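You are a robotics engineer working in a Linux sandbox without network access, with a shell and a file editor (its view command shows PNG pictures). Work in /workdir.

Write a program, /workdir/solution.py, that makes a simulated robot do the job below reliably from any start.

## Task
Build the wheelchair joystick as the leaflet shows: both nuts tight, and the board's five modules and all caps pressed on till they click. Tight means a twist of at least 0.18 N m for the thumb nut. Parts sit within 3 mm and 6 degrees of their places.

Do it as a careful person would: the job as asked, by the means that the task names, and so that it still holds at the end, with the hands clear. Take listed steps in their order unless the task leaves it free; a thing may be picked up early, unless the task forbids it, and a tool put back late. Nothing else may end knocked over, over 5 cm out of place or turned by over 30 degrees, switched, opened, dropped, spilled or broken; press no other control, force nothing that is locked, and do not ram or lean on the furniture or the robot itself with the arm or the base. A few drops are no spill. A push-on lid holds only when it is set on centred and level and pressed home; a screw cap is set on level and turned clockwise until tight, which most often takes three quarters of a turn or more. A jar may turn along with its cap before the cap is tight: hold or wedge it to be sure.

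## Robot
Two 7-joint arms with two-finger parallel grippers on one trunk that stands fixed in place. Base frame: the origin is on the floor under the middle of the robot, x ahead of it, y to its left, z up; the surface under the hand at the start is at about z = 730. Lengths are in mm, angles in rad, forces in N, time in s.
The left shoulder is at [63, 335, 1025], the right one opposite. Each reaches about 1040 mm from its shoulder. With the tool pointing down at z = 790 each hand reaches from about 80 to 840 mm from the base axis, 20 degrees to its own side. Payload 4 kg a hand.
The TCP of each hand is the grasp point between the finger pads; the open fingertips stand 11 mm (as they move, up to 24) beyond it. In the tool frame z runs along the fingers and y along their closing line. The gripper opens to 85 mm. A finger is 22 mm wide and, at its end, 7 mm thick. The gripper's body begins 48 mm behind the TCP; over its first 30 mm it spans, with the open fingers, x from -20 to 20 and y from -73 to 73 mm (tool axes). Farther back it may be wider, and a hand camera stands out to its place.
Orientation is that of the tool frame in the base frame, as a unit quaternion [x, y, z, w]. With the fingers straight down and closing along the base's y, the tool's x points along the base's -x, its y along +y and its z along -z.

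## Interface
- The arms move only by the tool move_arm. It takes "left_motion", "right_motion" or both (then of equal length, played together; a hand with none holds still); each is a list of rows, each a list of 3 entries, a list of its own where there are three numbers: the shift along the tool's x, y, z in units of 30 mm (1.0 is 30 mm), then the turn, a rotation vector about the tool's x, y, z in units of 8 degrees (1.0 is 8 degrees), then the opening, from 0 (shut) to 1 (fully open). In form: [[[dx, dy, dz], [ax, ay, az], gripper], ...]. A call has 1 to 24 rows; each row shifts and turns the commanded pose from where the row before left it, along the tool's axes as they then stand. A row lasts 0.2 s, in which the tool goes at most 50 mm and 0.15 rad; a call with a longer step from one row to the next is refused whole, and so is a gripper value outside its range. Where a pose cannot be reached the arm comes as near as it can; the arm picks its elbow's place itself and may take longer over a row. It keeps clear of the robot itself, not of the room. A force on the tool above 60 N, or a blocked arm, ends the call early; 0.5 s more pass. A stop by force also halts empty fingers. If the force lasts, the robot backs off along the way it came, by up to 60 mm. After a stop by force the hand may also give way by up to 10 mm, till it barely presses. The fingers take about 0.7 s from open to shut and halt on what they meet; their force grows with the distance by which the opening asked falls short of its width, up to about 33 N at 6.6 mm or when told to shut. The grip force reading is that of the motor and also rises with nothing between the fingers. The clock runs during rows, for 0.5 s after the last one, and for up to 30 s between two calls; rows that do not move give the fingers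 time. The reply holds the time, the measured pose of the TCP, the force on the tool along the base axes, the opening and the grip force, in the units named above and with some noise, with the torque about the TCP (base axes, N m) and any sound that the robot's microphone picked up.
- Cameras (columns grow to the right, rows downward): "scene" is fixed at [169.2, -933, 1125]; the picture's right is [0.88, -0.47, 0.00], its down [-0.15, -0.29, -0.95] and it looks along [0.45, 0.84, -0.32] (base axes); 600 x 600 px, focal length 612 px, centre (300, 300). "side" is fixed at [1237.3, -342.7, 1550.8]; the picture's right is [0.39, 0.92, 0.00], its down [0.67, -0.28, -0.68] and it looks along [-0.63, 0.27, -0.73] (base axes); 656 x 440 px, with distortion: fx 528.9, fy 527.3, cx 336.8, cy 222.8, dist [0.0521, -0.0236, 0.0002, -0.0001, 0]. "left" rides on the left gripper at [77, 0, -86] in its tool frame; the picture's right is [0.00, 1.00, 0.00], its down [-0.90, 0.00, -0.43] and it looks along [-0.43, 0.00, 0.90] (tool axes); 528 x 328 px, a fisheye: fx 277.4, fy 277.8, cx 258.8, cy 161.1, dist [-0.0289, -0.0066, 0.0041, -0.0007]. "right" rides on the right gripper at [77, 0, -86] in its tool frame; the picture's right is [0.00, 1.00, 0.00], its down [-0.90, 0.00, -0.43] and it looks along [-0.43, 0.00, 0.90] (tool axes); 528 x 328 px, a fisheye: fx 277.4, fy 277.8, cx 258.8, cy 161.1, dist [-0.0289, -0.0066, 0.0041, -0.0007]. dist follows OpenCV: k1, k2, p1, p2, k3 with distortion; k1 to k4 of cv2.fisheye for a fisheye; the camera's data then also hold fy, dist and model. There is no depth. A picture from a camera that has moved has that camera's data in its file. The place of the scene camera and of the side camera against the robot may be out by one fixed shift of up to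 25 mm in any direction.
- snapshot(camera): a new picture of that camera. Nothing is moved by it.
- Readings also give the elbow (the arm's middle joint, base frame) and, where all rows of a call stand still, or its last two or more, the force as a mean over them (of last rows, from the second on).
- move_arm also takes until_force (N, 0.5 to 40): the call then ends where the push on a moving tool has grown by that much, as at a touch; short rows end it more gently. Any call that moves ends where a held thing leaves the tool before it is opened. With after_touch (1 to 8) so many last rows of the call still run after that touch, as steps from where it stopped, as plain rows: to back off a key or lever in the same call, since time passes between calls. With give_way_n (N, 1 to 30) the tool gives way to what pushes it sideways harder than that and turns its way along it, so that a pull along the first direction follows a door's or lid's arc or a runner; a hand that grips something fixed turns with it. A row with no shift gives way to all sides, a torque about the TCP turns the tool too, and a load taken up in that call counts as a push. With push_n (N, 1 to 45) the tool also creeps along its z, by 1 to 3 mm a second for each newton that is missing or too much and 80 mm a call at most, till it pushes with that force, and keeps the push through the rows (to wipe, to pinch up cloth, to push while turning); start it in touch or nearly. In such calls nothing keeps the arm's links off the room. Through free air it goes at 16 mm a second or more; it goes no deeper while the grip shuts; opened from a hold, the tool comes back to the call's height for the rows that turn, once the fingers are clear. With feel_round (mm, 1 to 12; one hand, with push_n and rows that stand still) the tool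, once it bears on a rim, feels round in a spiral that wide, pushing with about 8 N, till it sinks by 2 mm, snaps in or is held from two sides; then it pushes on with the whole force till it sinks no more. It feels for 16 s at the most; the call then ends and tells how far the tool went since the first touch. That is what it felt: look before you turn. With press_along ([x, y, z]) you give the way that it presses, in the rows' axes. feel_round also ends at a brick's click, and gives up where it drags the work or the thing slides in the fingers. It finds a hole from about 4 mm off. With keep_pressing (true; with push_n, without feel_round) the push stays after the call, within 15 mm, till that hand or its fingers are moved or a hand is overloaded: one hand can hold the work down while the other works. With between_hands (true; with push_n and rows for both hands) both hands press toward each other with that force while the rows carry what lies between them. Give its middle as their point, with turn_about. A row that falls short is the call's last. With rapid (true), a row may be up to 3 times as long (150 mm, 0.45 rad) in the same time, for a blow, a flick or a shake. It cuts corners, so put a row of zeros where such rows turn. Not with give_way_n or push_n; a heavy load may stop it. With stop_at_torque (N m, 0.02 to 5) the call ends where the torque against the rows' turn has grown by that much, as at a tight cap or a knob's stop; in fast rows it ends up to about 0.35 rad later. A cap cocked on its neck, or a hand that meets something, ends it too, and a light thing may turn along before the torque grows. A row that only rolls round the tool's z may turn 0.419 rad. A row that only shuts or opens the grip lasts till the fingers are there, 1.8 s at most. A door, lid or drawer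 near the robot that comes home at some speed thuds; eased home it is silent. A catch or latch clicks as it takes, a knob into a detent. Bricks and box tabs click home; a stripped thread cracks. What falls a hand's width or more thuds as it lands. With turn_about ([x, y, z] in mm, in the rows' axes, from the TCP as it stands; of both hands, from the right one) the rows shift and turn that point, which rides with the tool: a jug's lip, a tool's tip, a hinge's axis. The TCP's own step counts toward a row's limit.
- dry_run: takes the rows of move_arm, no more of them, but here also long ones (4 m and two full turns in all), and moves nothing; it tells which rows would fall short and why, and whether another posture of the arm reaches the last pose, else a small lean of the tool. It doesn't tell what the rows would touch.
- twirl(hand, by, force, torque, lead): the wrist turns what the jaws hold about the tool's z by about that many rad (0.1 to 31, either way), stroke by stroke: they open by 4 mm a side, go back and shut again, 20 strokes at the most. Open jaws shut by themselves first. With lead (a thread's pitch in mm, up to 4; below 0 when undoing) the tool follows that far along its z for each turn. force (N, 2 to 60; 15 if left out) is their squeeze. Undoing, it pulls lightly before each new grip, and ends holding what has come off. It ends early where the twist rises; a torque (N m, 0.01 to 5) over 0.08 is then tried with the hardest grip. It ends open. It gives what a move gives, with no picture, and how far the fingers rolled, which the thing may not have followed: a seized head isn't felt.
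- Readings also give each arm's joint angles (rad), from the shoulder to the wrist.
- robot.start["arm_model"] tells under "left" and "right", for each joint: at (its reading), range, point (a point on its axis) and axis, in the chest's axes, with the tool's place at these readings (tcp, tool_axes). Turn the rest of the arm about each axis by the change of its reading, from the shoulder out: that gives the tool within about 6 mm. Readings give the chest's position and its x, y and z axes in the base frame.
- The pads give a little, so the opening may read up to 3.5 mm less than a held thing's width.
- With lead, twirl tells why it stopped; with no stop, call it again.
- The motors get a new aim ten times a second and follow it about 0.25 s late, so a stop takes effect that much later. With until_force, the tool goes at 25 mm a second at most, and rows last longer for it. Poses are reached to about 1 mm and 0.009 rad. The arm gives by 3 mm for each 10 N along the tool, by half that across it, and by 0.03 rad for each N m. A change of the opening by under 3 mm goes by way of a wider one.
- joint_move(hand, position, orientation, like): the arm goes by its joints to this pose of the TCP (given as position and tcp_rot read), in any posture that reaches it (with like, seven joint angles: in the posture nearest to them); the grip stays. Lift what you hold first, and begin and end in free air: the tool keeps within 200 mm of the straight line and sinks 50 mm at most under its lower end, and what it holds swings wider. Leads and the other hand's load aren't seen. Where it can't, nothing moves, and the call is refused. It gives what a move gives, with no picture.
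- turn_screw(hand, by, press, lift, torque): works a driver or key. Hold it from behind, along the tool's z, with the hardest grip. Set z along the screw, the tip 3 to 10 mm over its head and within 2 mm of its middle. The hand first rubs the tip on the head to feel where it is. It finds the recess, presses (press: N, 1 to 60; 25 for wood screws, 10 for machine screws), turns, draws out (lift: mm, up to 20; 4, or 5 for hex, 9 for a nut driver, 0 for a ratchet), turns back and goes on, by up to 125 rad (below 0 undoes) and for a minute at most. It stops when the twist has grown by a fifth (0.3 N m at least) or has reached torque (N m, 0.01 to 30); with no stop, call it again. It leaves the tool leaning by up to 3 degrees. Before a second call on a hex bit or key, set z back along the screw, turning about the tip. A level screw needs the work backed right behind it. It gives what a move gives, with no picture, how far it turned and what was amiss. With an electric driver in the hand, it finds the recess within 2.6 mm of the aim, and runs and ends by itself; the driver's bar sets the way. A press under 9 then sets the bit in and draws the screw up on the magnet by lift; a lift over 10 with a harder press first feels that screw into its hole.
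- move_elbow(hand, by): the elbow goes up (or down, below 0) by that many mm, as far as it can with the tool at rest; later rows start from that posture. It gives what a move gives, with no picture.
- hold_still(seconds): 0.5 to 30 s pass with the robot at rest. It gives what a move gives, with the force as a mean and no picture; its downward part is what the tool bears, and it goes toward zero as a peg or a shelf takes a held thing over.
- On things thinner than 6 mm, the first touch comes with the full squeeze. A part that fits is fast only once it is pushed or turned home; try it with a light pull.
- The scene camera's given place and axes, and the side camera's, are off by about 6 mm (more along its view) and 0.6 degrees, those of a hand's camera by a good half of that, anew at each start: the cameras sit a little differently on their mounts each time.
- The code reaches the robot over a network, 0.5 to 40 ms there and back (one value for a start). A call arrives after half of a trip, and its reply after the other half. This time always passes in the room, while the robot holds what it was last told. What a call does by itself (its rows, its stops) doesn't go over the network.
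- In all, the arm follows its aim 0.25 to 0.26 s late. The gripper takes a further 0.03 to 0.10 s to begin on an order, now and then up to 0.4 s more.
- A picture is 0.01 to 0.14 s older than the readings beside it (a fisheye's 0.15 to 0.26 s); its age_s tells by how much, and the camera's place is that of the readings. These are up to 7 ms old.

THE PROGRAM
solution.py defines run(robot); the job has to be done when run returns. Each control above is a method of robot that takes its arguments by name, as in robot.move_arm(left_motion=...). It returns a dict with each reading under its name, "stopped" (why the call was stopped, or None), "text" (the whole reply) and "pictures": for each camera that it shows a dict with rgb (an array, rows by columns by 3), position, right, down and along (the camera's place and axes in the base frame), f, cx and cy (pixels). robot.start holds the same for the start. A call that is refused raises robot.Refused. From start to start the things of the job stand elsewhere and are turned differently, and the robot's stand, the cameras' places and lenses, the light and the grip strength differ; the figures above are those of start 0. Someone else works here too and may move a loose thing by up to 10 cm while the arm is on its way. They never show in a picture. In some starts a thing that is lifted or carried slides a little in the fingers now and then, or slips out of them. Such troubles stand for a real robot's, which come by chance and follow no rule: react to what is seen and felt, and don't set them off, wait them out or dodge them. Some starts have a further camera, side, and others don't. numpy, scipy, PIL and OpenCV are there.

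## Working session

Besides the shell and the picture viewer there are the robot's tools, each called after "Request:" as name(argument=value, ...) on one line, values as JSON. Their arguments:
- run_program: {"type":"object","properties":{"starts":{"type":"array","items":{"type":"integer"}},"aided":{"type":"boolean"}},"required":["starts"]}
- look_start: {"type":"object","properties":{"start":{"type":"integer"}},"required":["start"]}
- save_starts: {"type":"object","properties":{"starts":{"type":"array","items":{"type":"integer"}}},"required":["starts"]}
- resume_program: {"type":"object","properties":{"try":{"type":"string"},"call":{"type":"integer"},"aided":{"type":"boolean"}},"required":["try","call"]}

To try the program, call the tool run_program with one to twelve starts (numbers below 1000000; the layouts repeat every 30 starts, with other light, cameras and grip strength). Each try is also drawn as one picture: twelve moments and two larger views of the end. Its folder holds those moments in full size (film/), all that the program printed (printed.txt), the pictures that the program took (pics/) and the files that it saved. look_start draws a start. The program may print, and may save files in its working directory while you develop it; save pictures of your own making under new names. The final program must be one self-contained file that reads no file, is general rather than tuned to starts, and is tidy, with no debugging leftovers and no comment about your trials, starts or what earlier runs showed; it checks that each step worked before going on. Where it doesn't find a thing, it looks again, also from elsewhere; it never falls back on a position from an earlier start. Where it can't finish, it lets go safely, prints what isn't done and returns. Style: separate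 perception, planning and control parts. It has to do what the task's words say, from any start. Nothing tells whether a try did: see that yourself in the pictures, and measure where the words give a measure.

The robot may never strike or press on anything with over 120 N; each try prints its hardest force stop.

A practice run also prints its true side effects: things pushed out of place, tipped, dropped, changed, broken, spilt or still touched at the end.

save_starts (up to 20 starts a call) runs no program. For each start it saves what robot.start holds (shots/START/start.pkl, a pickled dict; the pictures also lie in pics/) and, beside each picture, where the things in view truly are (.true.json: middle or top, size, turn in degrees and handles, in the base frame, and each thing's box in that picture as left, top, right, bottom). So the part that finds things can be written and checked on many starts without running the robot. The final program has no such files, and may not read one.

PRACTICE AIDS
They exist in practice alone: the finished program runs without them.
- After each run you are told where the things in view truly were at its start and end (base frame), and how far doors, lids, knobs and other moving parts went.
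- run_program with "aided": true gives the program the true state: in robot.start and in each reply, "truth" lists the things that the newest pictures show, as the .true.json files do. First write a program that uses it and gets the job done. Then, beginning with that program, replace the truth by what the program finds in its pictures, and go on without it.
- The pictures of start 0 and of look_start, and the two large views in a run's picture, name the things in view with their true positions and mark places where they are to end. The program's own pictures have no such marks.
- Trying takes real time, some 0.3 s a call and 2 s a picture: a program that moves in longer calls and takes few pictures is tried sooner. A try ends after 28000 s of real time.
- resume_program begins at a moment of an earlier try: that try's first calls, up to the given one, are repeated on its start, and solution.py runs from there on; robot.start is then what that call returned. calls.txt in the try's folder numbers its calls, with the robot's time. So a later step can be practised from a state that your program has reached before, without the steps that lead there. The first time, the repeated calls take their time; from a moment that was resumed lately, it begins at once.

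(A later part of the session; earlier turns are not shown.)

```bash
cd /workdir && wc -l src/*.py && cat src/00_head.py src/10_shape.py src/20_parts.py
```

```text
   76 src/00_head.py
  160 src/10_shape.py
  231 src/20_parts.py
  126 src/30_view.py
  167 src/32_find.py
  193 src/34_measure.py
  302 src/50_plan.py
  131 src/60_control.py
  320 src/70_job.py
 1706 total
"""Builds the wheelchair joystick of the leaflet with two arms and their hand cameras.

The file has five parts: the shapes of the things, perception (finds and measures them in
pictures), planning (grasps, free places, routes), control (moves the arms) and the job.
Lengths are in mm, angles in rad, forces in N. A pose is a 4 x 4 matrix in the base frame.
"""
import itertools
import math
from dataclasses import dataclass, replace
from functools import cached_property, lru_cache

import cv2
import numpy as np
from scipy import ndimage
from scipy.optimize import linear_sum_assignment
from scipy.spatial.transform import Rotation

TABLE = 730.0
HANDS = ("left", "right")
UP = np.array([0.0, 0.0, 1.0])


# ======================================================================================
# Geometry
# ======================================================================================

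def wrap(angle, period=2 * math.pi):
    return (angle + period / 2) % period - period / 2


def pose(x=0.0, y=0.0, z=0.0, yaw=0.0):
    c, s = math.cos(yaw), math.sin(yaw)
    return np.array([[c, -s, 0, x], [s, c, 0, y], [0, 0, 1, z], [0, 0, 0, 1.0]])


def rigid(shift=(0, 0, 0), turn=(0, 0, 0)):
    """The pose with this shift and this rotation vector."""
    T = np.eye(4)
    T[:3, :3] = cv2.Rodrigues(np.asarray(turn, float))[0]
    T[:3, 3] = shift
    return T


def inverse(T):
    out = np.eye(4)
    out[:3, :3] = T[:3, :3].T
    out[:3, 3] = -T[:3, :3].T @ T[:3, 3]
    return out


def apply(T, points):
    return np.asarray(points, float) @ T[:3, :3].T + T[:3, 3]


def shifted(T, shift):
    out = T.copy()
    out[:3, 3] += shift
    return out


def turn_of(T):
    return Rotation.from_matrix(T[:3, :3]).as_rotvec()


def yaw_of(T):
    return math.atan2(T[1, 0], T[0, 0])


def lean_of(T):
    return math.acos(min(1.0, max(-1.0, T[2, 2])))


def unit(v):
    return v / (np.linalg.norm(v, axis=-1, keepdims=True) + 1e-12)


# ======================================================================================
# Shapes: boxes and turned profiles, in a frame at the middle of each thing's foot
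# ======================================================================================

def hit_boxes(boxes, eye, rays):
    """Distance (nan for a miss) and normal where each ray meets its box."""
    t = ((boxes - eye) / rays[:, None]).T
    near, far = np.minimum(t[:, 0], t[:, 1]), np.maximum(t[:, 0], t[:, 1])
    enter = np.maximum(np.maximum(near[0], near[1]), near[2])
    leave = np.minimum(np.minimum(far[0], far[1]), far[2])
    return np.where(enter < leave, enter, np.nan), (near == enter).T


def hit_rings(rings, eye, rays):
    """Distance (nan for a miss) and normal where each ray meets its slice of a cone."""
    (x, y, r0, z0, r1, z1), (dx, dy, dz) = rings.T, rays.T
    z1 = np.where(z0 == z1, z0 + np.abs(r1 - r0) / 500, z1)
    ex, ey, slope = eye[0] - x, eye[1] - y, (r1 - r0) / (z1 - z0)
    r = r0 + slope * (eye[2] - z0)
    a, b = dx * dx + dy * dy - (slope * dz) ** 2 + 1e-12, ex * dx + ey * dy - r * slope * dz
    square = b * b - a * (ex * ex + ey * ey - r * r)
    roots = (np.array([[-1.0], [1.0]]) * np.sqrt(np.where(square > 0, square, np.nan)) - b) / a
    heights = eye[2] + roots * dz
    t = np.fmin(*np.where((heights - z0) * (heights - z1) <= 0, roots, np.nan))
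    return t, np.column_stack([ex + t * dx, ey + t * dy, -slope * (r + slope * t * dz)])


class Shape:
    """A rigid thing as coloured boxes and rings, which can be ray traced and has edges."""

    def __init__(self, spacing=1.6):
        self.spacing = spacing
        self.blocks, self.slices, self.lines, self.circles = [], [], [], []

    def block(self, x, y, z, colour):
        """A box without edges of its own; x, y and z are pairs of limits."""
        self.blocks.append((np.array([x, y, z], float).T, colour))
        return self

    def outline(self, x, y, z):
        corners = np.array([(x[0], y[0], z), (x[1], y[0], z), (x[1], y[1], z), (x[0], y[1], z)], float)
        self.lines += [corners[[i - 1, i]] for i in range(4)]
        return self

    def cage(self, x, y, z):
        self.lines += [np.array([(a, b, z[0]), (a, b, z[1])], float) for a in x for b in y]
        return self.outline(x, y, z[0]).outline(x, y, z[1])

    def box(self, x, y, z, colour):
        return self.block(x, y, z, colour).cage(x, y, z)

    def label(self, x, y, z, colour):
        return self.block(x, y, (z - 0.1, z + 0.05), colour).outline(x, y, z + 0.05)

    def frame(self, x, y, z, wall, colour):
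        """Four walls round the opening x by y, with a lead-in at the top."""
        xo, yo = (x[0] - wall, x[1] + wall), (y[0] - wall, y[1] + wall)
        throat = z[1] - 1.5
        for thick, zs in ((wall, (z[0], throat)), (wall / 3, (throat, z[1]))):
            for side in (0, 1):
                inward = thick if side == 0 else -thick
                self.block(sorted((xo[side], xo[side] + inward)), yo, zs, colour)
                self.block(xo, sorted((yo[side], yo[side] + inward)), zs, colour)
        return self.cage(xo, yo, z).outline(x, y, z[0]).outline(x, y, throat)

    def turned(self, x, y, profile, colour):
        """A surface round the vertical through (x, y); the profile lists (radius, height)."""
        self.slices += [(np.array([x, y, *a, *b], float), colour) for a, b in zip(profile, profile[1:])]
        self.circles += [np.array([x, y, z, r], float) for r, z in profile if r > 0]
        return self

    def spot(self, x, y, radius, z, colour):
        return self.turned(x, y, [(radius, z + 0.08), (0, z + 0.08)], colour)

    def joined(self, other, shift):
        """A new shape of this one and the other, shifted."""
        both, (x, y, z) = Shape(self.spacing), shift
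        both.blocks = self.blocks + [(box + shift, colour) for box, colour in other.blocks]
        both.slices = self.slices + [(ring + (x, y, 0, z, 0, z), colour) for ring, colour in other.slices]
        both.lines = self.lines + [line + shift for line in other.lines]
        both.circles = self.circles + [circle + (x, y, z, 0) for circle in other.circles]
        return both.finish()

    def finish(self):
        self.boxes = np.array([box for box, _ in self.blocks]).reshape(-1, 2, 3)
        self.rings = np.array([ring for ring, _ in self.slices]).reshape(-1, 6)
        self.colours = np.array([colour for _, colour in self.blocks + self.slices], float)
        x, y, r0, z0, r1, z1 = self.rings.T
        outer = np.maximum(r0, r1)
        self.centres = np.vstack([self.boxes.mean(1), np.c_[x, y, (z0 + z1) / 2]])
        self.halves = np.vstack([(self.boxes[:, 1] - self.boxes[:, 0]) / 2, np.c_[outer, 0 * x, abs(z1 - z0) / 2]])
        points, tangents = [], []
        for a, b in self.lines:
            count = int(np.clip(np.linalg.norm(b - a) / self.spacing, 2, 60))
            points.append(a + np.outer((np.arange(count) + 0.5) / count, b - a))
            tangents.append(np.tile(unit(b - a), (count, 1)))
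        for x, y, z, r in self.circles:
            angles = np.linspace(0, 2 * math.pi, int(np.clip(6.3 * r / self.spacing, 10, 60)), False)
            c, s = np.cos(angles), np.sin(angles)
            points.append(np.c_[x + r * c, y + r * s, np.full_like(c, z)])
            tangents.append(np.c_[-s, c, 0 * c])
        self.points, self.tangents = np.vstack(points), np.vstack(tangents)
        self.low, self.high = self.points.min(0), self.points.max(0)
        self.corners = np.array(list(itertools.product(*zip(self.low, self.high))))
        self.middle = (self.low + self.high) / 2
        self.radius = np.linalg.norm(self.points - self.middle, axis=1).max() + 1
        return self

    def edges(self, eye):
        """Points and directions of the creases and of the outlines as seen from eye."""
        points, tangents = [self.points], [self.tangents]
        for x, y, r0, z0, r1, z1 in self.rings:
            if abs(z1 - z0) < 3.5:
                continue
            away = math.hypot(eye[0] - x, eye[1] - y)
            cosine = (r0 + (r1 - r0) * (eye[2] - z0) / (z1 - z0)) / max(away, 1e-6)
            if abs(cosine) > 0.97:
                continue
            share = np.linspace(0, 1, int(np.clip(abs(z1 - z0) / self.spacing, 2, 20)) + 2)[1:-1]
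            for side in (-1, 1):
                angle = math.atan2(eye[1] - y, eye[0] - x) + side * math.acos(cosine)
                a, b = (np.array([x + r * math.cos(angle), y + r * math.sin(angle), z])
                        for r, z in ((r0, z0), (r1, z1)))
                points.append(a + np.outer(share, b - a))
                tangents.append(np.tile(unit(b - a), (len(share), 1)))
        return np.vstack(points), np.vstack(tangents)

    def trace(self, eye, rays):
        """The rays from eye that meet the shape, with the distance, colour and normal of the first hit."""
        towards = self.centres - eye
        piece, ray = np.nonzero((towards @ rays.T) ** 2 > (towards ** 2 - self.halves ** 2).sum(1)[:, None])
        along, count = rays[ray] + 1e-12, np.searchsorted(piece, len(self.boxes))
        distance, normal = map(np.concatenate, zip(
            hit_boxes(self.boxes[piece[:count]], eye, along[:count]),
            hit_rings(self.rings[piece[count:] - len(self.boxes)], eye, along[count:])))
        depth = np.full(len(rays), np.inf)
        hits = np.flatnonzero(distance > 0)
        np.minimum.at(depth, ray[hits], distance[hits])
        first = hits[distance[hits] == depth[ray[hits]]]
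        facing = -np.sign((normal[first] * along[first]).sum(1, keepdims=True))
        return ray[first], distance[first], self.colours[piece[first]], unit(normal[first]) * facing

    def distance(self, points, most):
        """How near the nearest of the points comes to the shape, up to most; rings count as solid."""
        points = points[((points > self.low - most) & (points < self.high + most)).all(1)]
        if not len(points):
            return most
        x, y, z = np.abs(points.T[:, None] - self.centres.T[:, :, None])
        rings = slice(len(self.boxes), None)
        x[rings], y[rings] = np.hypot(x[rings], y[rings]), 0
        outside = sum(np.maximum(d - half[:, None], 0) ** 2 for d, half in zip((x, y, z), self.halves.T))
        return min(most, math.sqrt(outside.min()))


def gap(a, at_a, b, at_b, most):
    """The distance between two shapes at their poses, up to most; zero if they meet."""
    a_in_b = inverse(at_b) @ at_a
    if np.linalg.norm(np.maximum(np.abs(apply(a_in_b, a.middle) - b.middle) - b.high + b.middle, 0)) > a.radius + most:
        return most
    return min(b.distance(apply(a_in_b, a.points), most), a.distance(apply(inverse(a_in_b), b.points), most))
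# ======================================================================================
# The parts of the joystick, the other things on the table, and the robot's hand
# ======================================================================================

TABLE_TOP = np.array([200.0, 194.0, 174.0])
STEEL, GREY, DARK, BLACK = (222, 225, 227), (146, 148, 151), (95, 97, 100), (70, 71, 71)
WHITE, LABEL, HOLE, SHADE = (242, 244, 240), (225, 225, 228), (28, 25, 18), (45, 45, 40)
RED, ORANGE, YELLOW, BRASS = (196, 74, 70), (238, 135, 68), (242, 215, 82), (230, 198, 108)
GREEN, LACQUER, LIGHT_GREEN = (78, 172, 104), (83, 129, 96), (165, 210, 182)
BLUE, WOOD = (84, 116, 186), (196, 152, 108)

STICK_X, STUD_X, BOARD_X = -55.0, 102.0, 32.0
LEAFLET_WIDTH, LEAFLET_HEIGHT, LEAFLET_LEAN = 420.0, 297.0, 0.4
CAP_PLACES = {"blue": (36, 15, BLUE), "red": (64, 15, RED), "green": (36, -15, GREEN), "yellow": (64, -15, YELLOW)}


def span(size, middle=0.0):
    return middle - size / 2, middle + size / 2


def base_shape():
    shape = Shape().box(span(239.6), span(59.6), (2, 10), STEEL)
    shape.frame(span(37.4, STICK_X), span(37.4), (10, 18.5), 2.7, BLACK)
    for x in (-STUD_X, STUD_X):
        shape.turned(x, 0, [(6.8, 10), (6.8, 43.3), (4, 43.3), (4, 59), (2.8, 61), (0, 61)], STEEL)
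    for x in (-23, 85):
        for y in (-16.4, 16.4):
            shape.turned(x, y, [(4.3, 10), (4.3, 17.8), (0, 17.8)], BRASS)
        shape.turned(x, -16.4, [(1.9, 17.8), (1.9, 25), (0, 25)], STEEL)
    return shape


def board_shape():
    shape = Shape().box(span(122), span(46), (0, 2.5), LACQUER)
    for x, length, width, colour in ((-36, 23, 33, BLACK), (-10, 17.1, 25.1, BLUE), (36, 9.1, 22, RED),
                                     (51.5, 9.1, 19.1, WHITE)):
        shape.frame(span(length, x), span(width), (2.5, 7.6), 2.2, colour)
    return shape.turned(15, 0, [(12.8, 2.5), (12.8, 7.6), (10.6, 6.1), (10.6, 2.5)], YELLOW)


def cover_shape():
    shape = Shape().box(span(239.6), span(59.6), (0, 37), DARK).label(span(26, -4), span(36), 37, SHADE)
    shape.spot(STICK_X, 0, 15, 37, SHADE).spot(-STUD_X, 0, 4.7, 37, HOLE).spot(STUD_X, 0, 4.7, 37, HOLE)
    for x, y, _ in CAP_PLACES.values():
        shape.turned(x, y, [(2.9, 37), (2.9, 43.5), (2, 45), (0, 45)], WHITE)
    return shape


def stick_shape():
    return Shape().box(span(35.7), span(35.7), (0, 21), GREY).turned(
        0, 0, [(5, 21), (5, 70), (3.4, 70), (3.4, 92), (2, 94), (0, 94)], STEEL)


def module_shape(size, colour, label, label_colour=LABEL):
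    return Shape().box(span(size[0]), span(size[1]), (0, size[2]), colour).label(
        span(label[0]), span(label[1]), size[2], label_colour)


def handle_shape():
    shape = Shape().box(span(26), span(85), (0, 12), ORANGE).spot(0, 0, 4, 12, (80, 35, 18))
    for y in (-38, 38):
        shape.box(span(26), span(9, y), (12, 36), ORANGE)
    return shape


def round_shape(profile, colour, hole=0.0, hole_colour=HOLE):
    shape = Shape().turned(0, 0, profile + [(hole, profile[-1][1])], colour)
    return shape.spot(0, 0, hole, profile[-1][1], hole_colour) if hole else shape


def nut_shape():
    return Shape().turned(0, 0, [(12.7, 0), (12.7, 13.6), (7, 13.6)], BLACK).turned(
        0, 0, [(7, 13.6), (4.7, 13.6)], BRASS).spot(0, 0, 4.7, 13.6, HOLE)


def rest_shape():
    """The wooden rest on which the circuit board lies at first."""
    shape = Shape().box(span(67), span(12), (0, 7), WOOD)
    for x in (-39, 39):
        shape.box(span(11, x), span(70), (0, 14), WOOD)
    return shape


def leaflet_shape():
    """The leaflet with the stand behind it, in the frame of the leaning sheet."""
    return Shape(7).box((-3, 110), span(LEAFLET_WIDTH + 10), (0, LEAFLET_HEIGHT + 5), WHITE)


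@dataclass(eq=False)
class Thing:
    """Something on the table. Its pose is where it is believed to be, or None if that is unknown."""
    name: str
    shape: Shape
    period: float = 2 * math.pi     # the turn after which it looks the same; 0 if it is round
    floors: tuple = (0.0,)          # the heights above the table at which it may lie
    pose: np.ndarray = None
    last_place: np.ndarray = None

    def __post_init__(self):
        self.shape.finish()

    def repeat(self, T):
        """The turn about the vertical after which it looks the same when it lies as in T."""
        return self.period if abs(T[2, 2]) > 0.9 else 2 * math.pi

    def equivalents(self, T):
        """The poses that come to the same as T."""
        return [T @ pose(yaw=yaw) for yaw in np.arange(0, 6.28, self.period or math.pi / 12)]

    def lose(self):
        self.last_place, self.pose = self.last_place if self.pose is None else self.pose[:3, 3], None


@dataclass(frozen=True)
class Grip:
    """A way to hold an upright part, in its own frame."""
    width: float                    # its size between the fingers
    height: float = 2.0             # of the fingertips
    x: float = 0.0
    yaw: float = 0.0                # of the tool, or that plus pi


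@dataclass(eq=False)
class Part(Thing):
    """A part of the joystick, with the way in which it is gripped and fitted."""
    seat: np.ndarray = None         # its place in the frame of the base
    carrier: str = None             # the part that guides it, if that is not the base
    grips: tuple = ()               # the best first
    clicks: bool = False
    thread: float = 0.0             # how far it is screwed down
    fitted: bool = False


def make_parts():
    """The parts in the order of the leaflet."""
    half, quarter, on_stick = math.pi, math.pi / 2, dict(carrier="stick unit")
    parts = [
        Part("base", base_shape(), seat=pose(), grips=[Grip(60, 2.5)]),
        Part("stick unit", stick_shape(), quarter, seat=pose(STICK_X, 0, 10.2), grips=[Grip(10, 30)]),
        Part("centring cone", round_shape([(12, 0), (12, 8.7), (9, 12.7)], WHITE, 5.5, (90, 89, 86)), 0,
             seat=pose(STICK_X, 0, 31.8), grips=[Grip(23.6)], **on_stick),
        Part("circuit board", board_shape(), floors=(14, 0), seat=pose(BOARD_X, 0, 18.2),
             grips=[Grip(46, -4), Grip(29.2, 3.2, -7)]),
        Part("buzzer", round_shape([(9.9, 0), (9.9, 15.8)], YELLOW, 1.7), 0, seat=pose(BOARD_X + 15, 0, 21.1),
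             carrier="circuit board", grips=[Grip(20, 7.5)], clicks=True)]
    for name, shape, x, grips in (
            ("fuse", module_shape((7.7, 20.6, 19), RED, (4.8, 12.7)), 36, [Grip(20.8, 8), Grip(8, 8, 0, quarter)]),
            ("radio module", module_shape((7.7, 17.7, 20.7), WHITE, (4.8, 11)), 51.5,
             [Grip(18, 8, 3), Grip(8, 8, 0, quarter)]),
            ("display", module_shape((21.8, 31.8, 28), BLACK, (11.7, 24.6), LIGHT_GREEN), -36,
             [Grip(32, 12), Grip(22, 12, 0, quarter)]),
            ("relay", module_shape((15.8, 23.7, 18.7), BLUE, (9.8, 14.4)), -10, [Grip(24, 8), Grip(16, 8, 0, quarter)])):
        parts.append(Part(name, shape, half, seat=pose(BOARD_X + x, 0, 21.1), carrier="circuit board", grips=grips,
                          clicks=True))
    parts.append(Part("cover", cover_shape(), seat=pose(0, 0, 10.4), grips=[Grip(60, 17, 5)]))
    for name, x in (("first thumb nut", STUD_X), ("second thumb nut", -STUD_X)):
        parts.append(Part(name, nut_shape(), 0, seat=pose(x, 0, 47.5), grips=[Grip(25.3)], thread=8))
    for name, (x, y, colour) in CAP_PLACES.items():
        parts.append(Part(name + " cap", round_shape([(8.9, 0), (8.9, 12), (7.5, 14)], colour), 0,
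                          seat=pose(x, y, 48.5), carrier="cover", grips=[Grip(17.8)], clicks=True))
    return parts + [
        Part("gaiter", round_shape([(24, 0), (24, 3), (18, 3), (8.5, 31)], BLACK, 5.7, (10, 10, 10)), 0,
             seat=pose(STICK_X, 0, 47.6), grips=[Grip(36.2, 4.5)], **on_stick),
        Part("gaiter ring", Shape().turned(0, 0, [(27, 0), (27, 11), (20, 11), (20, 0)], WHITE), 0,
             seat=pose(STICK_X, 0, 50.7), grips=[Grip(54)], **on_stick),
        Part("handle", handle_shape(), half, seat=pose(STICK_X, 0, 80.6), grips=[Grip(26, yaw=quarter)], **on_stick),
        Part("handle cap", round_shape([(9.8, 0), (9.8, 15.7), (8.3, 18)], BLACK), 0, seat=pose(STICK_X, 0, 93.3),
             grips=[Grip(20, 4)], clicks=True, **on_stick)]


class Scene:
    """What is believed about the things on the table. Fitted parts belong to the shape of the base."""

    def __init__(self):
        self.parts = make_parts()
        self.base, self.bare_base = self.parts[0], self.parts[0].shape
        self.rest = Thing("board rest", rest_shape(), math.pi)
        self.leaflet = Thing("leaflet", leaflet_shape())
        self.area = None            # a polygon inside which there is known to be table

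    def part(self, name):
        return next(part for part in self.parts if part.name == name)

    def loose(self):
        return [part for part in self.parts if not part.fitted]

    def shapes(self, *but):
        """The shape and the pose of all that is known to be there."""
        return [(thing.shape, thing.pose) for thing in (*self.loose(), self.rest, self.leaflet)
                if thing.pose is not None and thing not in but]

    def assembly(self, but):
        """The base and what is fitted to it, piece by piece."""
        return [(self.bare_base, self.base.pose)] + [
            (part.shape, self.base.pose @ part.seat) for part in self.parts if part.fitted and part is not but]

    def note_rest(self):
        """The rest is under the circuit board if that lies at its height."""
        board = self.part("circuit board").pose
        if board is not None and abs(board[2, 3] - TABLE - self.rest.shape.high[2]) < 1:
            self.rest.pose = shifted(board, UP * (TABLE - board[2, 3]))

    def attach(self, part):
        part.fitted, part.pose = True, None
        self.base.shape = self.base.shape.joined(part.shape, part.seat[:3, 3])


def finger_tip(opening):
    """How far the fingertips stand beyond the TCP; their links swing on an arc."""
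    return math.sqrt(57.15 ** 2 - (opening / 2 - 4.9) ** 2) - 32.4


@lru_cache(maxsize=None)
def hand_shape(opening, margin=0.0):
    """The fingers, their links and the palm in the tool frame, grown by margin."""
    shape, half, tip = Shape(4), opening / 2, finger_tip(opening)
    pieces = [(11, half, half + 7.5, tip - 14, tip), (11, half, half + 12, tip - 37, tip - 14),
              (14, half + 8, half + 22, tip - 46, tip - 32), (20, half - 2, half + 20, tip - 52, tip - 37),
              (14, half + 8, half + 32, tip - 58, tip - 42), (20, 0, half / 2 + 40, -95, -52)]
    for depth, inner, outer, back, front in pieces:
        for side in (-1, 1):
            shape.box(span(2 * (depth + margin)), sorted((side * (inner - margin), side * (outer + margin))),
                      (back - margin, front + margin), BLACK)
    return shape.finish()


@lru_cache(maxsize=None)
def wrist_shape():
    """What lies behind the palm in the tool frame: the camera, the gripper's body and the wrist."""
    return Shape(8).box((20, 100), span(44), (-125, -70), BLACK).turned(
        0, 0, [(44, -78), (44, -160), (50, -160), (50, -260), (60, -260), (60, -360)], BLACK).finish()
```

```bash
cd /workdir && cat src/30_view.py src/32_find.py
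```

```text
# ======================================================================================
# Perception: pictures, and what a scene of shapes would look like in them
# ======================================================================================

CAMERA_PLACE = np.array([77.0, 0.0, -86.0])
CAMERA_AXES = np.array([[0, -0.9026, -0.4305], [1, 0, 0], [0, -0.4305, 0.9026]])
HUES = np.array([[0.707, 0.408], [-0.707, 0.408], [0.0, -0.816]])


def render(scene, eye, rays):
    """Distance, colour and index into scene (a list of shape and pose; -1: table) along rays."""
    depth = np.where(rays[:, 2] < -1e-3, (TABLE - eye[2]) / np.minimum(rays[:, 2], -1e-3), 1e5) + 0.01
    colour, owner = np.tile(TABLE_TOP, (len(rays), 1)), np.full(len(rays), -1)
    for index, (shape, T) in enumerate(scene):
        towards = apply(T, shape.middle) - eye
        near = np.flatnonzero(towards @ towards - (rays @ towards) ** 2 < shape.radius ** 2)
        if len(near):
            hit, distance, paint, normal = shape.trace(apply(inverse(T), eye), rays[near] @ T[:3, :3])
            first = distance < depth[near[hit]]
            light = 0.6 + 0.4 * (normal[first] @ T[2, :3])
            hit = near[hit[first]]
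            depth[hit], colour[hit], owner[hit] = distance[first], paint[first] * light[:, None], index
    return depth, colour, owner


def features(colours):
    """Colours, as shares of the table's, turned into brightness and two hues that are zero on the table."""
    level = colours.mean(-1, keepdims=True)
    hue = 5 * (colours @ HUES) / (level + 0.25)
    hue /= 1 + np.linalg.norm(hue, axis=-1, keepdims=True)
    return np.concatenate([level - 1, hue], -1).astype(np.float32)


def blur(image, sigma):
    return cv2.GaussianBlur(image.astype(np.float32), (0, 0), sigma)


class Mount:
    """Where a hand camera sits on its tool; refined by calibration."""

    def __init__(self):
        self.pose = np.eye(4)
        self.pose[:3, :3], self.pose[:3, 3] = Rotation.from_matrix(CAMERA_AXES).as_matrix(), CAMERA_PLACE


class View:
    """One picture of a hand camera, with the pose and the opening of its tool, and what that carries."""

    def __init__(self, picture, position, opening, mount, load=()):
        self.rgb = picture["rgb"].astype(np.float32)
        self.focal = np.array([picture["f"], picture["fy"]])
        self.centre = np.array([picture["cx"], picture["cy"]])
        self.distortion = np.array(picture["dist"], float)
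        axes = np.column_stack([picture["right"], picture["down"], picture["along"]])
        self.tool = np.eye(4)
        self.tool[:3, :3] = Rotation.from_matrix(axes @ CAMERA_AXES.T).as_matrix()
        self.tool[:3, 3] = position
        self.opening, self.mount = opening, mount
        self.carried = [(shape, self.tool @ hold) for shape, hold in load]

    @property
    def pose(self):
        return self.tool @ self.mount.pose

    @property
    def eye(self):
        return self.pose[:3, 3]

    def _bend(self, angle):
        return angle * np.polyval(np.r_[self.distortion[::-1], 1.0], angle * angle)

    def pixels(self, local):
        """Pixels of points that are given in the camera's own frame."""
        across = np.hypot(local[..., 0], local[..., 1]) + 1e-9
        scale = self._bend(np.minimum(np.arctan2(across, local[..., 2]), 1.5)) / across
        return local[..., :2] * scale[..., None] * self.focal + self.centre

    def project(self, points):
        return self.pixels(apply(inverse(self.pose), points))

    def rays(self, pixels):
        plane = (np.asarray(pixels, float) - self.centre) / self.focal
        bent = np.linalg.norm(plane, axis=-1, keepdims=True) + 1e-9
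        angles = np.linspace(0, 1.5, 300)
        angle = np.interp(bent, self._bend(angles), angles)
        return np.concatenate([plane / bent * np.sin(angle), np.cos(angle)], -1) @ self.pose[:3, :3].T

    def sample(self, image, pixels):
        grid = np.ascontiguousarray(pixels, np.float32).reshape(len(pixels), -1, 2)
        values = cv2.remap(image, grid, None, cv2.INTER_CUBIC, borderMode=cv2.BORDER_CONSTANT)
        return values.reshape(pixels.shape[:-1] + image.shape[2:])

    def shows(self, pixels):
        """Whether pixels lie inside the picture and its dark corners, and not on the hand."""
        return self.sample(self.unmasked, pixels) > 0.9

    @cached_property
    def unmasked(self):
        rows, columns = self.rgb.shape[:2]
        pixels = np.stack(np.meshgrid(np.arange(0.5, columns, 2), np.arange(0.5, rows, 2)), -1)
        hand = [(hand_shape(round(self.opening), 2.0), self.tool)]
        free = render(hand, self.eye, self.rays(pixels).reshape(-1, 3))[2].reshape(pixels.shape[:2]) < 0
        free &= np.linalg.norm(pixels - self.centre, axis=-1) < 268
        free[[0, -1]] = free[:, [0, -1]] = False
        return cv2.resize(free.astype(np.float32), (columns, rows))

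    @cached_property
    def features(self):
        return features(self.rgb / self.backdrop())

    def backdrop(self):
        """What the picture would look like with nothing but bare table in it."""
        smooth = blur(self.rgb, 1.5)
        level = smooth.mean(-1) + 1
        tint = smooth / level[..., None]
        red, green, blue = np.moveaxis(smooth, -1, 0)
        creamy = (self.unmasked > 0.9) & (red > 0.94 * green) & (red < 1.2 * green) & (blue > 0.76 * green)
        creamy &= (blue < 0.95 * np.maximum(red, green)) & (level > 90)
        if creamy.sum() < 2000:
            creamy = self.unmasked > 0.9
        bright = creamy & (level >= np.median(level[creamy]))
        table_tint, table_level = np.median(tint[bright], 0), np.median(level[bright])
        bare = (np.linalg.norm(tint - table_tint, axis=-1) < 0.035) & (level > 0.6 * table_level)
        bare &= self.unmasked > 0.9
        light = (blur(level * bare, 16) + 0.02 * table_level) / (blur(bare, 16) + 0.02)
        return light[..., None] * table_tint
# ======================================================================================
# Perception: finding things on the table
# ======================================================================================

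SEEN = 0.78     # the likeness from which a thing counts as seen


def correlate(image, template):
    return cv2.matchTemplate(np.ascontiguousarray(image, np.float32), np.ascontiguousarray(template, np.float32),
                             cv2.TM_CCORR)


def likeness(picture, valid, template, support, least=0.7):
    """For every shift of template over picture, how alike the two are on support: 1 is the same."""
    picture, energy = picture * valid[..., None], (template ** 2).sum(-1)
    expected = np.maximum(correlate(valid, energy), least * energy.sum())
    return 2 * correlate(picture, template) / (correlate((picture ** 2).sum(-1), support) + expected + 1e-6)


def template_of(shape, T, eye, points, cell, softness, light=1.0):
    """The features of shape at T on a grid of points, and the cells on it or close to it."""
    _, colour, owner = render([(shape, T)], eye, unit(points - eye).reshape(-1, 3))
    colour, covered = (colour / TABLE_TOP).reshape(points.shape), (owner == 0).reshape(points.shape[:2])
    shadow = np.where(covered, light, 1 - 0.3 * blur(covered, 3 / cell))
    near = ndimage.distance_transform_edt(~covered) < 1.5 + 3.5 / cell
    return features(blur(colour * shadow[..., None], softness)), near


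def grid(middle, cell, half_x, half_y):
    x, y = np.meshgrid(np.arange(-half_x, half_x + 1), np.arange(-half_y, half_y + 1), indexing="ij")
    return middle + cell * np.stack([x, y, 0 * x], -1)


def summit(scores):
    """The index of the highest score, to a fraction of a cell."""
    i, j = np.unravel_index(scores.argmax(), scores.shape)
    padded = np.pad(scores, 1, mode="reflect")
    lines = padded[i:i + 3, j + 1], padded[i + 1, j:j + 3]
    return np.array([i, j]) + [0.5 * (a - c) / min(a - 2 * b + c, -1e-6) for a, b, c in lines]


def match(view, shape, poses, reach, others=(), light=1.0):
    """The likeness and the pose, of the poses shifted by up to reach, at which view shows shape best."""
    middle, eye = np.mean([apply(T, shape.middle) for T in poses], 0), view.eye
    pixel = np.linalg.norm(middle - eye) / view.focal[0]
    cell = max(pixel, shape.radius / 55)
    outline = np.vstack([apply(T, shape.points[::5]) for T in poses]) - eye
    extent = np.abs(eye + outline * (middle[2] - eye[2]) / np.minimum(outline[:, 2:], -20) - middle).max(0)
    slack = math.ceil(reach / cell)
    points = grid(middle, cell, *(np.minimum((extent[:2] + 4) / cell, 110).astype(int) + 3 + slack))
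    pixels = view.project(points)
    valid = view.shows(pixels)
    if not valid.any():
        return 0.0, poses[0]
    hidden = render([*others, *view.carried], eye, unit(points - eye).reshape(-1, 3))[2].reshape(valid.shape) >= 0
    valid &= ~ndimage.binary_dilation(hidden, iterations=2)
    picture, inner, best = view.sample(view.features, pixels), points[slack:-slack, slack:-slack], (0.0, poses[0])
    for T in poses:
        template, support = template_of(shape, T, eye, inner, cell, 0.9 * pixel / cell, light)
        scores = likeness(picture, valid, template, support, 0.3 if shape.radius > 100 else 0.6)
        if scores.max() > best[0]:
            best = float(scores.max()), shifted(T, [*(summit(scores) - slack) * cell, 0])
    return best


def turned_about_middle(shape, T, angles):
    pivot = pose(*apply(T, shape.middle))
    return [pivot @ pose(yaw=angle) @ inverse(pivot) @ T for angle in angles]


def yaw_step(shape):
    return float(np.clip(4.5 / shape.radius, 0.05, 0.4))


class Map:
    """The table from above, put together from the steepest of several views of each place."""

    CELL = 2.5

    def __init__(self, views, middle, half_size):
        self.points = grid(np.array([*middle[:2], TABLE + 10]), self.CELL, *(int(h / self.CELL) for h in half_size))
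        self.views, self.picture = views, np.zeros(self.points.shape, np.float32)
        self.source, steepest = np.full(self.points.shape[:2], -1), np.full(self.points.shape[:2], 0.4)
        for index, view in enumerate(views):
            pixels, steepness = view.project(self.points), unit(view.eye - self.points)[..., 2]
            better = view.shows(pixels) & (steepness > steepest)
            self.picture[better] = view.sample(view.features, pixels)[better]
            self.source[better], steepest[better] = index, steepness[better]
        self.valid = self.source >= 0

    def blank(self, shapes):
        """Takes things that are known out of the map."""
        for index, view in enumerate(self.views):
            own = np.nonzero(self.source == index)
            covered = render([*shapes, *view.carried], view.eye, unit(self.points[own] - view.eye))[2] >= 0
            self.valid[own[0][covered], own[1][covered]] = False

    def candidates(self, thing, stance, count):
        """The poses at which the map looks most like the thing, lying in that stance."""
        shape, half = thing.shape, int(thing.shape.radius / self.CELL) + 4
        stance = shifted(stance, [*-apply(stance, shape.middle)[:2], TABLE])
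        poses = [pose(yaw=yaw) @ stance for yaw in np.arange(0, thing.repeat(stance) or 1e-3, 1.5 * yaw_step(shape))]
        points, eye = grid(np.array([0, 0, TABLE]), self.CELL, half, half), np.array([0, 0, 5000.0])
        picture, valid = np.pad(self.picture, ((half, half), (half, half), (0, 0))), np.pad(self.valid, half)
        scores = np.array([likeness(picture, valid, *template_of(shape, T, eye, points, self.CELL, 0.7)) for T in poses])
        best = scores.max(0)
        peaks = np.argwhere((best == ndimage.maximum_filter(best, 9)) & (best > 0.25))
        found = []
        for i, j in sorted(peaks, key=lambda peak: -best[tuple(peak)])[:count]:
            found.append(shifted(poses[scores[:, i, j].argmax()], [*self.points[i, j, :2], 0]))
        return found

    def leaflet(self):
        """The pose of the leaflet: a printed band of its width, with bare table before and beside its foot."""
        printed = np.where(self.valid, np.minimum(np.linalg.norm(self.picture, axis=-1) / 0.16, 1), 0.5)
        points, printed, best = grid(np.zeros(3), 2 * self.CELL, 56, 56), blur(printed, 1)[::2, ::2], (-1, None)
        for yaw in np.arange(-0.9, 0.9, 0.02):
            behind, beside, _ = np.moveaxis(apply(pose(yaw=-yaw), points), -1, 0)
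            within, strip = np.abs(beside) < LEAFLET_WIDTH / 2, np.abs(beside) < LEAFLET_WIDTH / 2 + 35
            regions = ((1, within & (behind > 0) & (behind < 110)), (-0.7, within & (behind < 0) & (behind > -25)),
                       (-0.3, strip & ~within & (behind > 0) & (behind < 60)))
            scores = correlate(np.pad(printed, 56, constant_values=0.5), sum(w * r / r.sum() for w, r in regions))
            if scores.max() > best[0]:
                x, y = self.points[0, 0, :2] + 2 * self.CELL * summit(scores)
                best = scores.max(), pose(x, y, TABLE, yaw) @ rigid(turn=(0, LEAFLET_LEAN, 0))
        return best[1]


def steepest_views(views, point, count):
    seen = [view for view in views if view.shows(view.project(point[None]))[0]]
    return sorted(seen, key=lambda view: unit(point - view.eye)[2])[:count]


def examine(views, thing, T, others):
    """The likeness and the pose of a thing near the rough pose T, from the two best of the views."""
    repeat, step = thing.repeat(T), yaw_step(thing.shape)
    angles = [flip + turn for flip in ((0, math.pi) if repeat > 4 else (0,))
              for turn in ((-step, 0, step) if repeat else (0,))]
    poses = turned_about_middle(thing.shape, T, angles)
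    matches = [match(view, thing.shape, poses, 8 + 0.25 * thing.shape.radius, others)
               for view in steepest_views(views, apply(T, thing.shape.middle), 2)]
    return max(matches, key=lambda found: found[0], default=(0.0, T))


def search(table, scene, wanted):
    """Gives poses to those of the wanted things that the map shows: the large ones first, then the rest."""
    wanted = sorted(wanted, key=lambda thing: -thing.shape.radius)
    small = [thing for thing in wanted if thing.shape.radius < 40]
    for group in [[thing] for thing in wanted if thing not in small] + [small] * bool(small):
        known = scene.shapes()
        table.blank(known)
        places, guesses = [], {}
        for row, thing in enumerate(group):
            for T in (T for floor in thing.floors for T in table.candidates(thing, pose(z=floor), 4)):
                score, T = examine(table.views, thing, T, known)
                score -= 0.06 * (abs(T[2, 3] - TABLE - thing.floors[0]) > 1)
                middle = apply(T, thing.shape.middle)[:2]
                column = next((i for i, place in enumerate(places) if math.dist(place, middle) < 15), len(places))
                places += [middle] * (column == len(places))
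                if score > guesses.get((row, column), (SEEN,))[0]:
                    guesses[row, column] = score, T
        scores = np.zeros((len(group), len(places)))
        for key, (score, _) in guesses.items():
            scores[key] = score - SEEN + 0.05
        for row, column in zip(*linear_sum_assignment(scores, maximize=True)):
            if (row, column) in guesses:
                group[row].pose = guesses[row, column][1]
```

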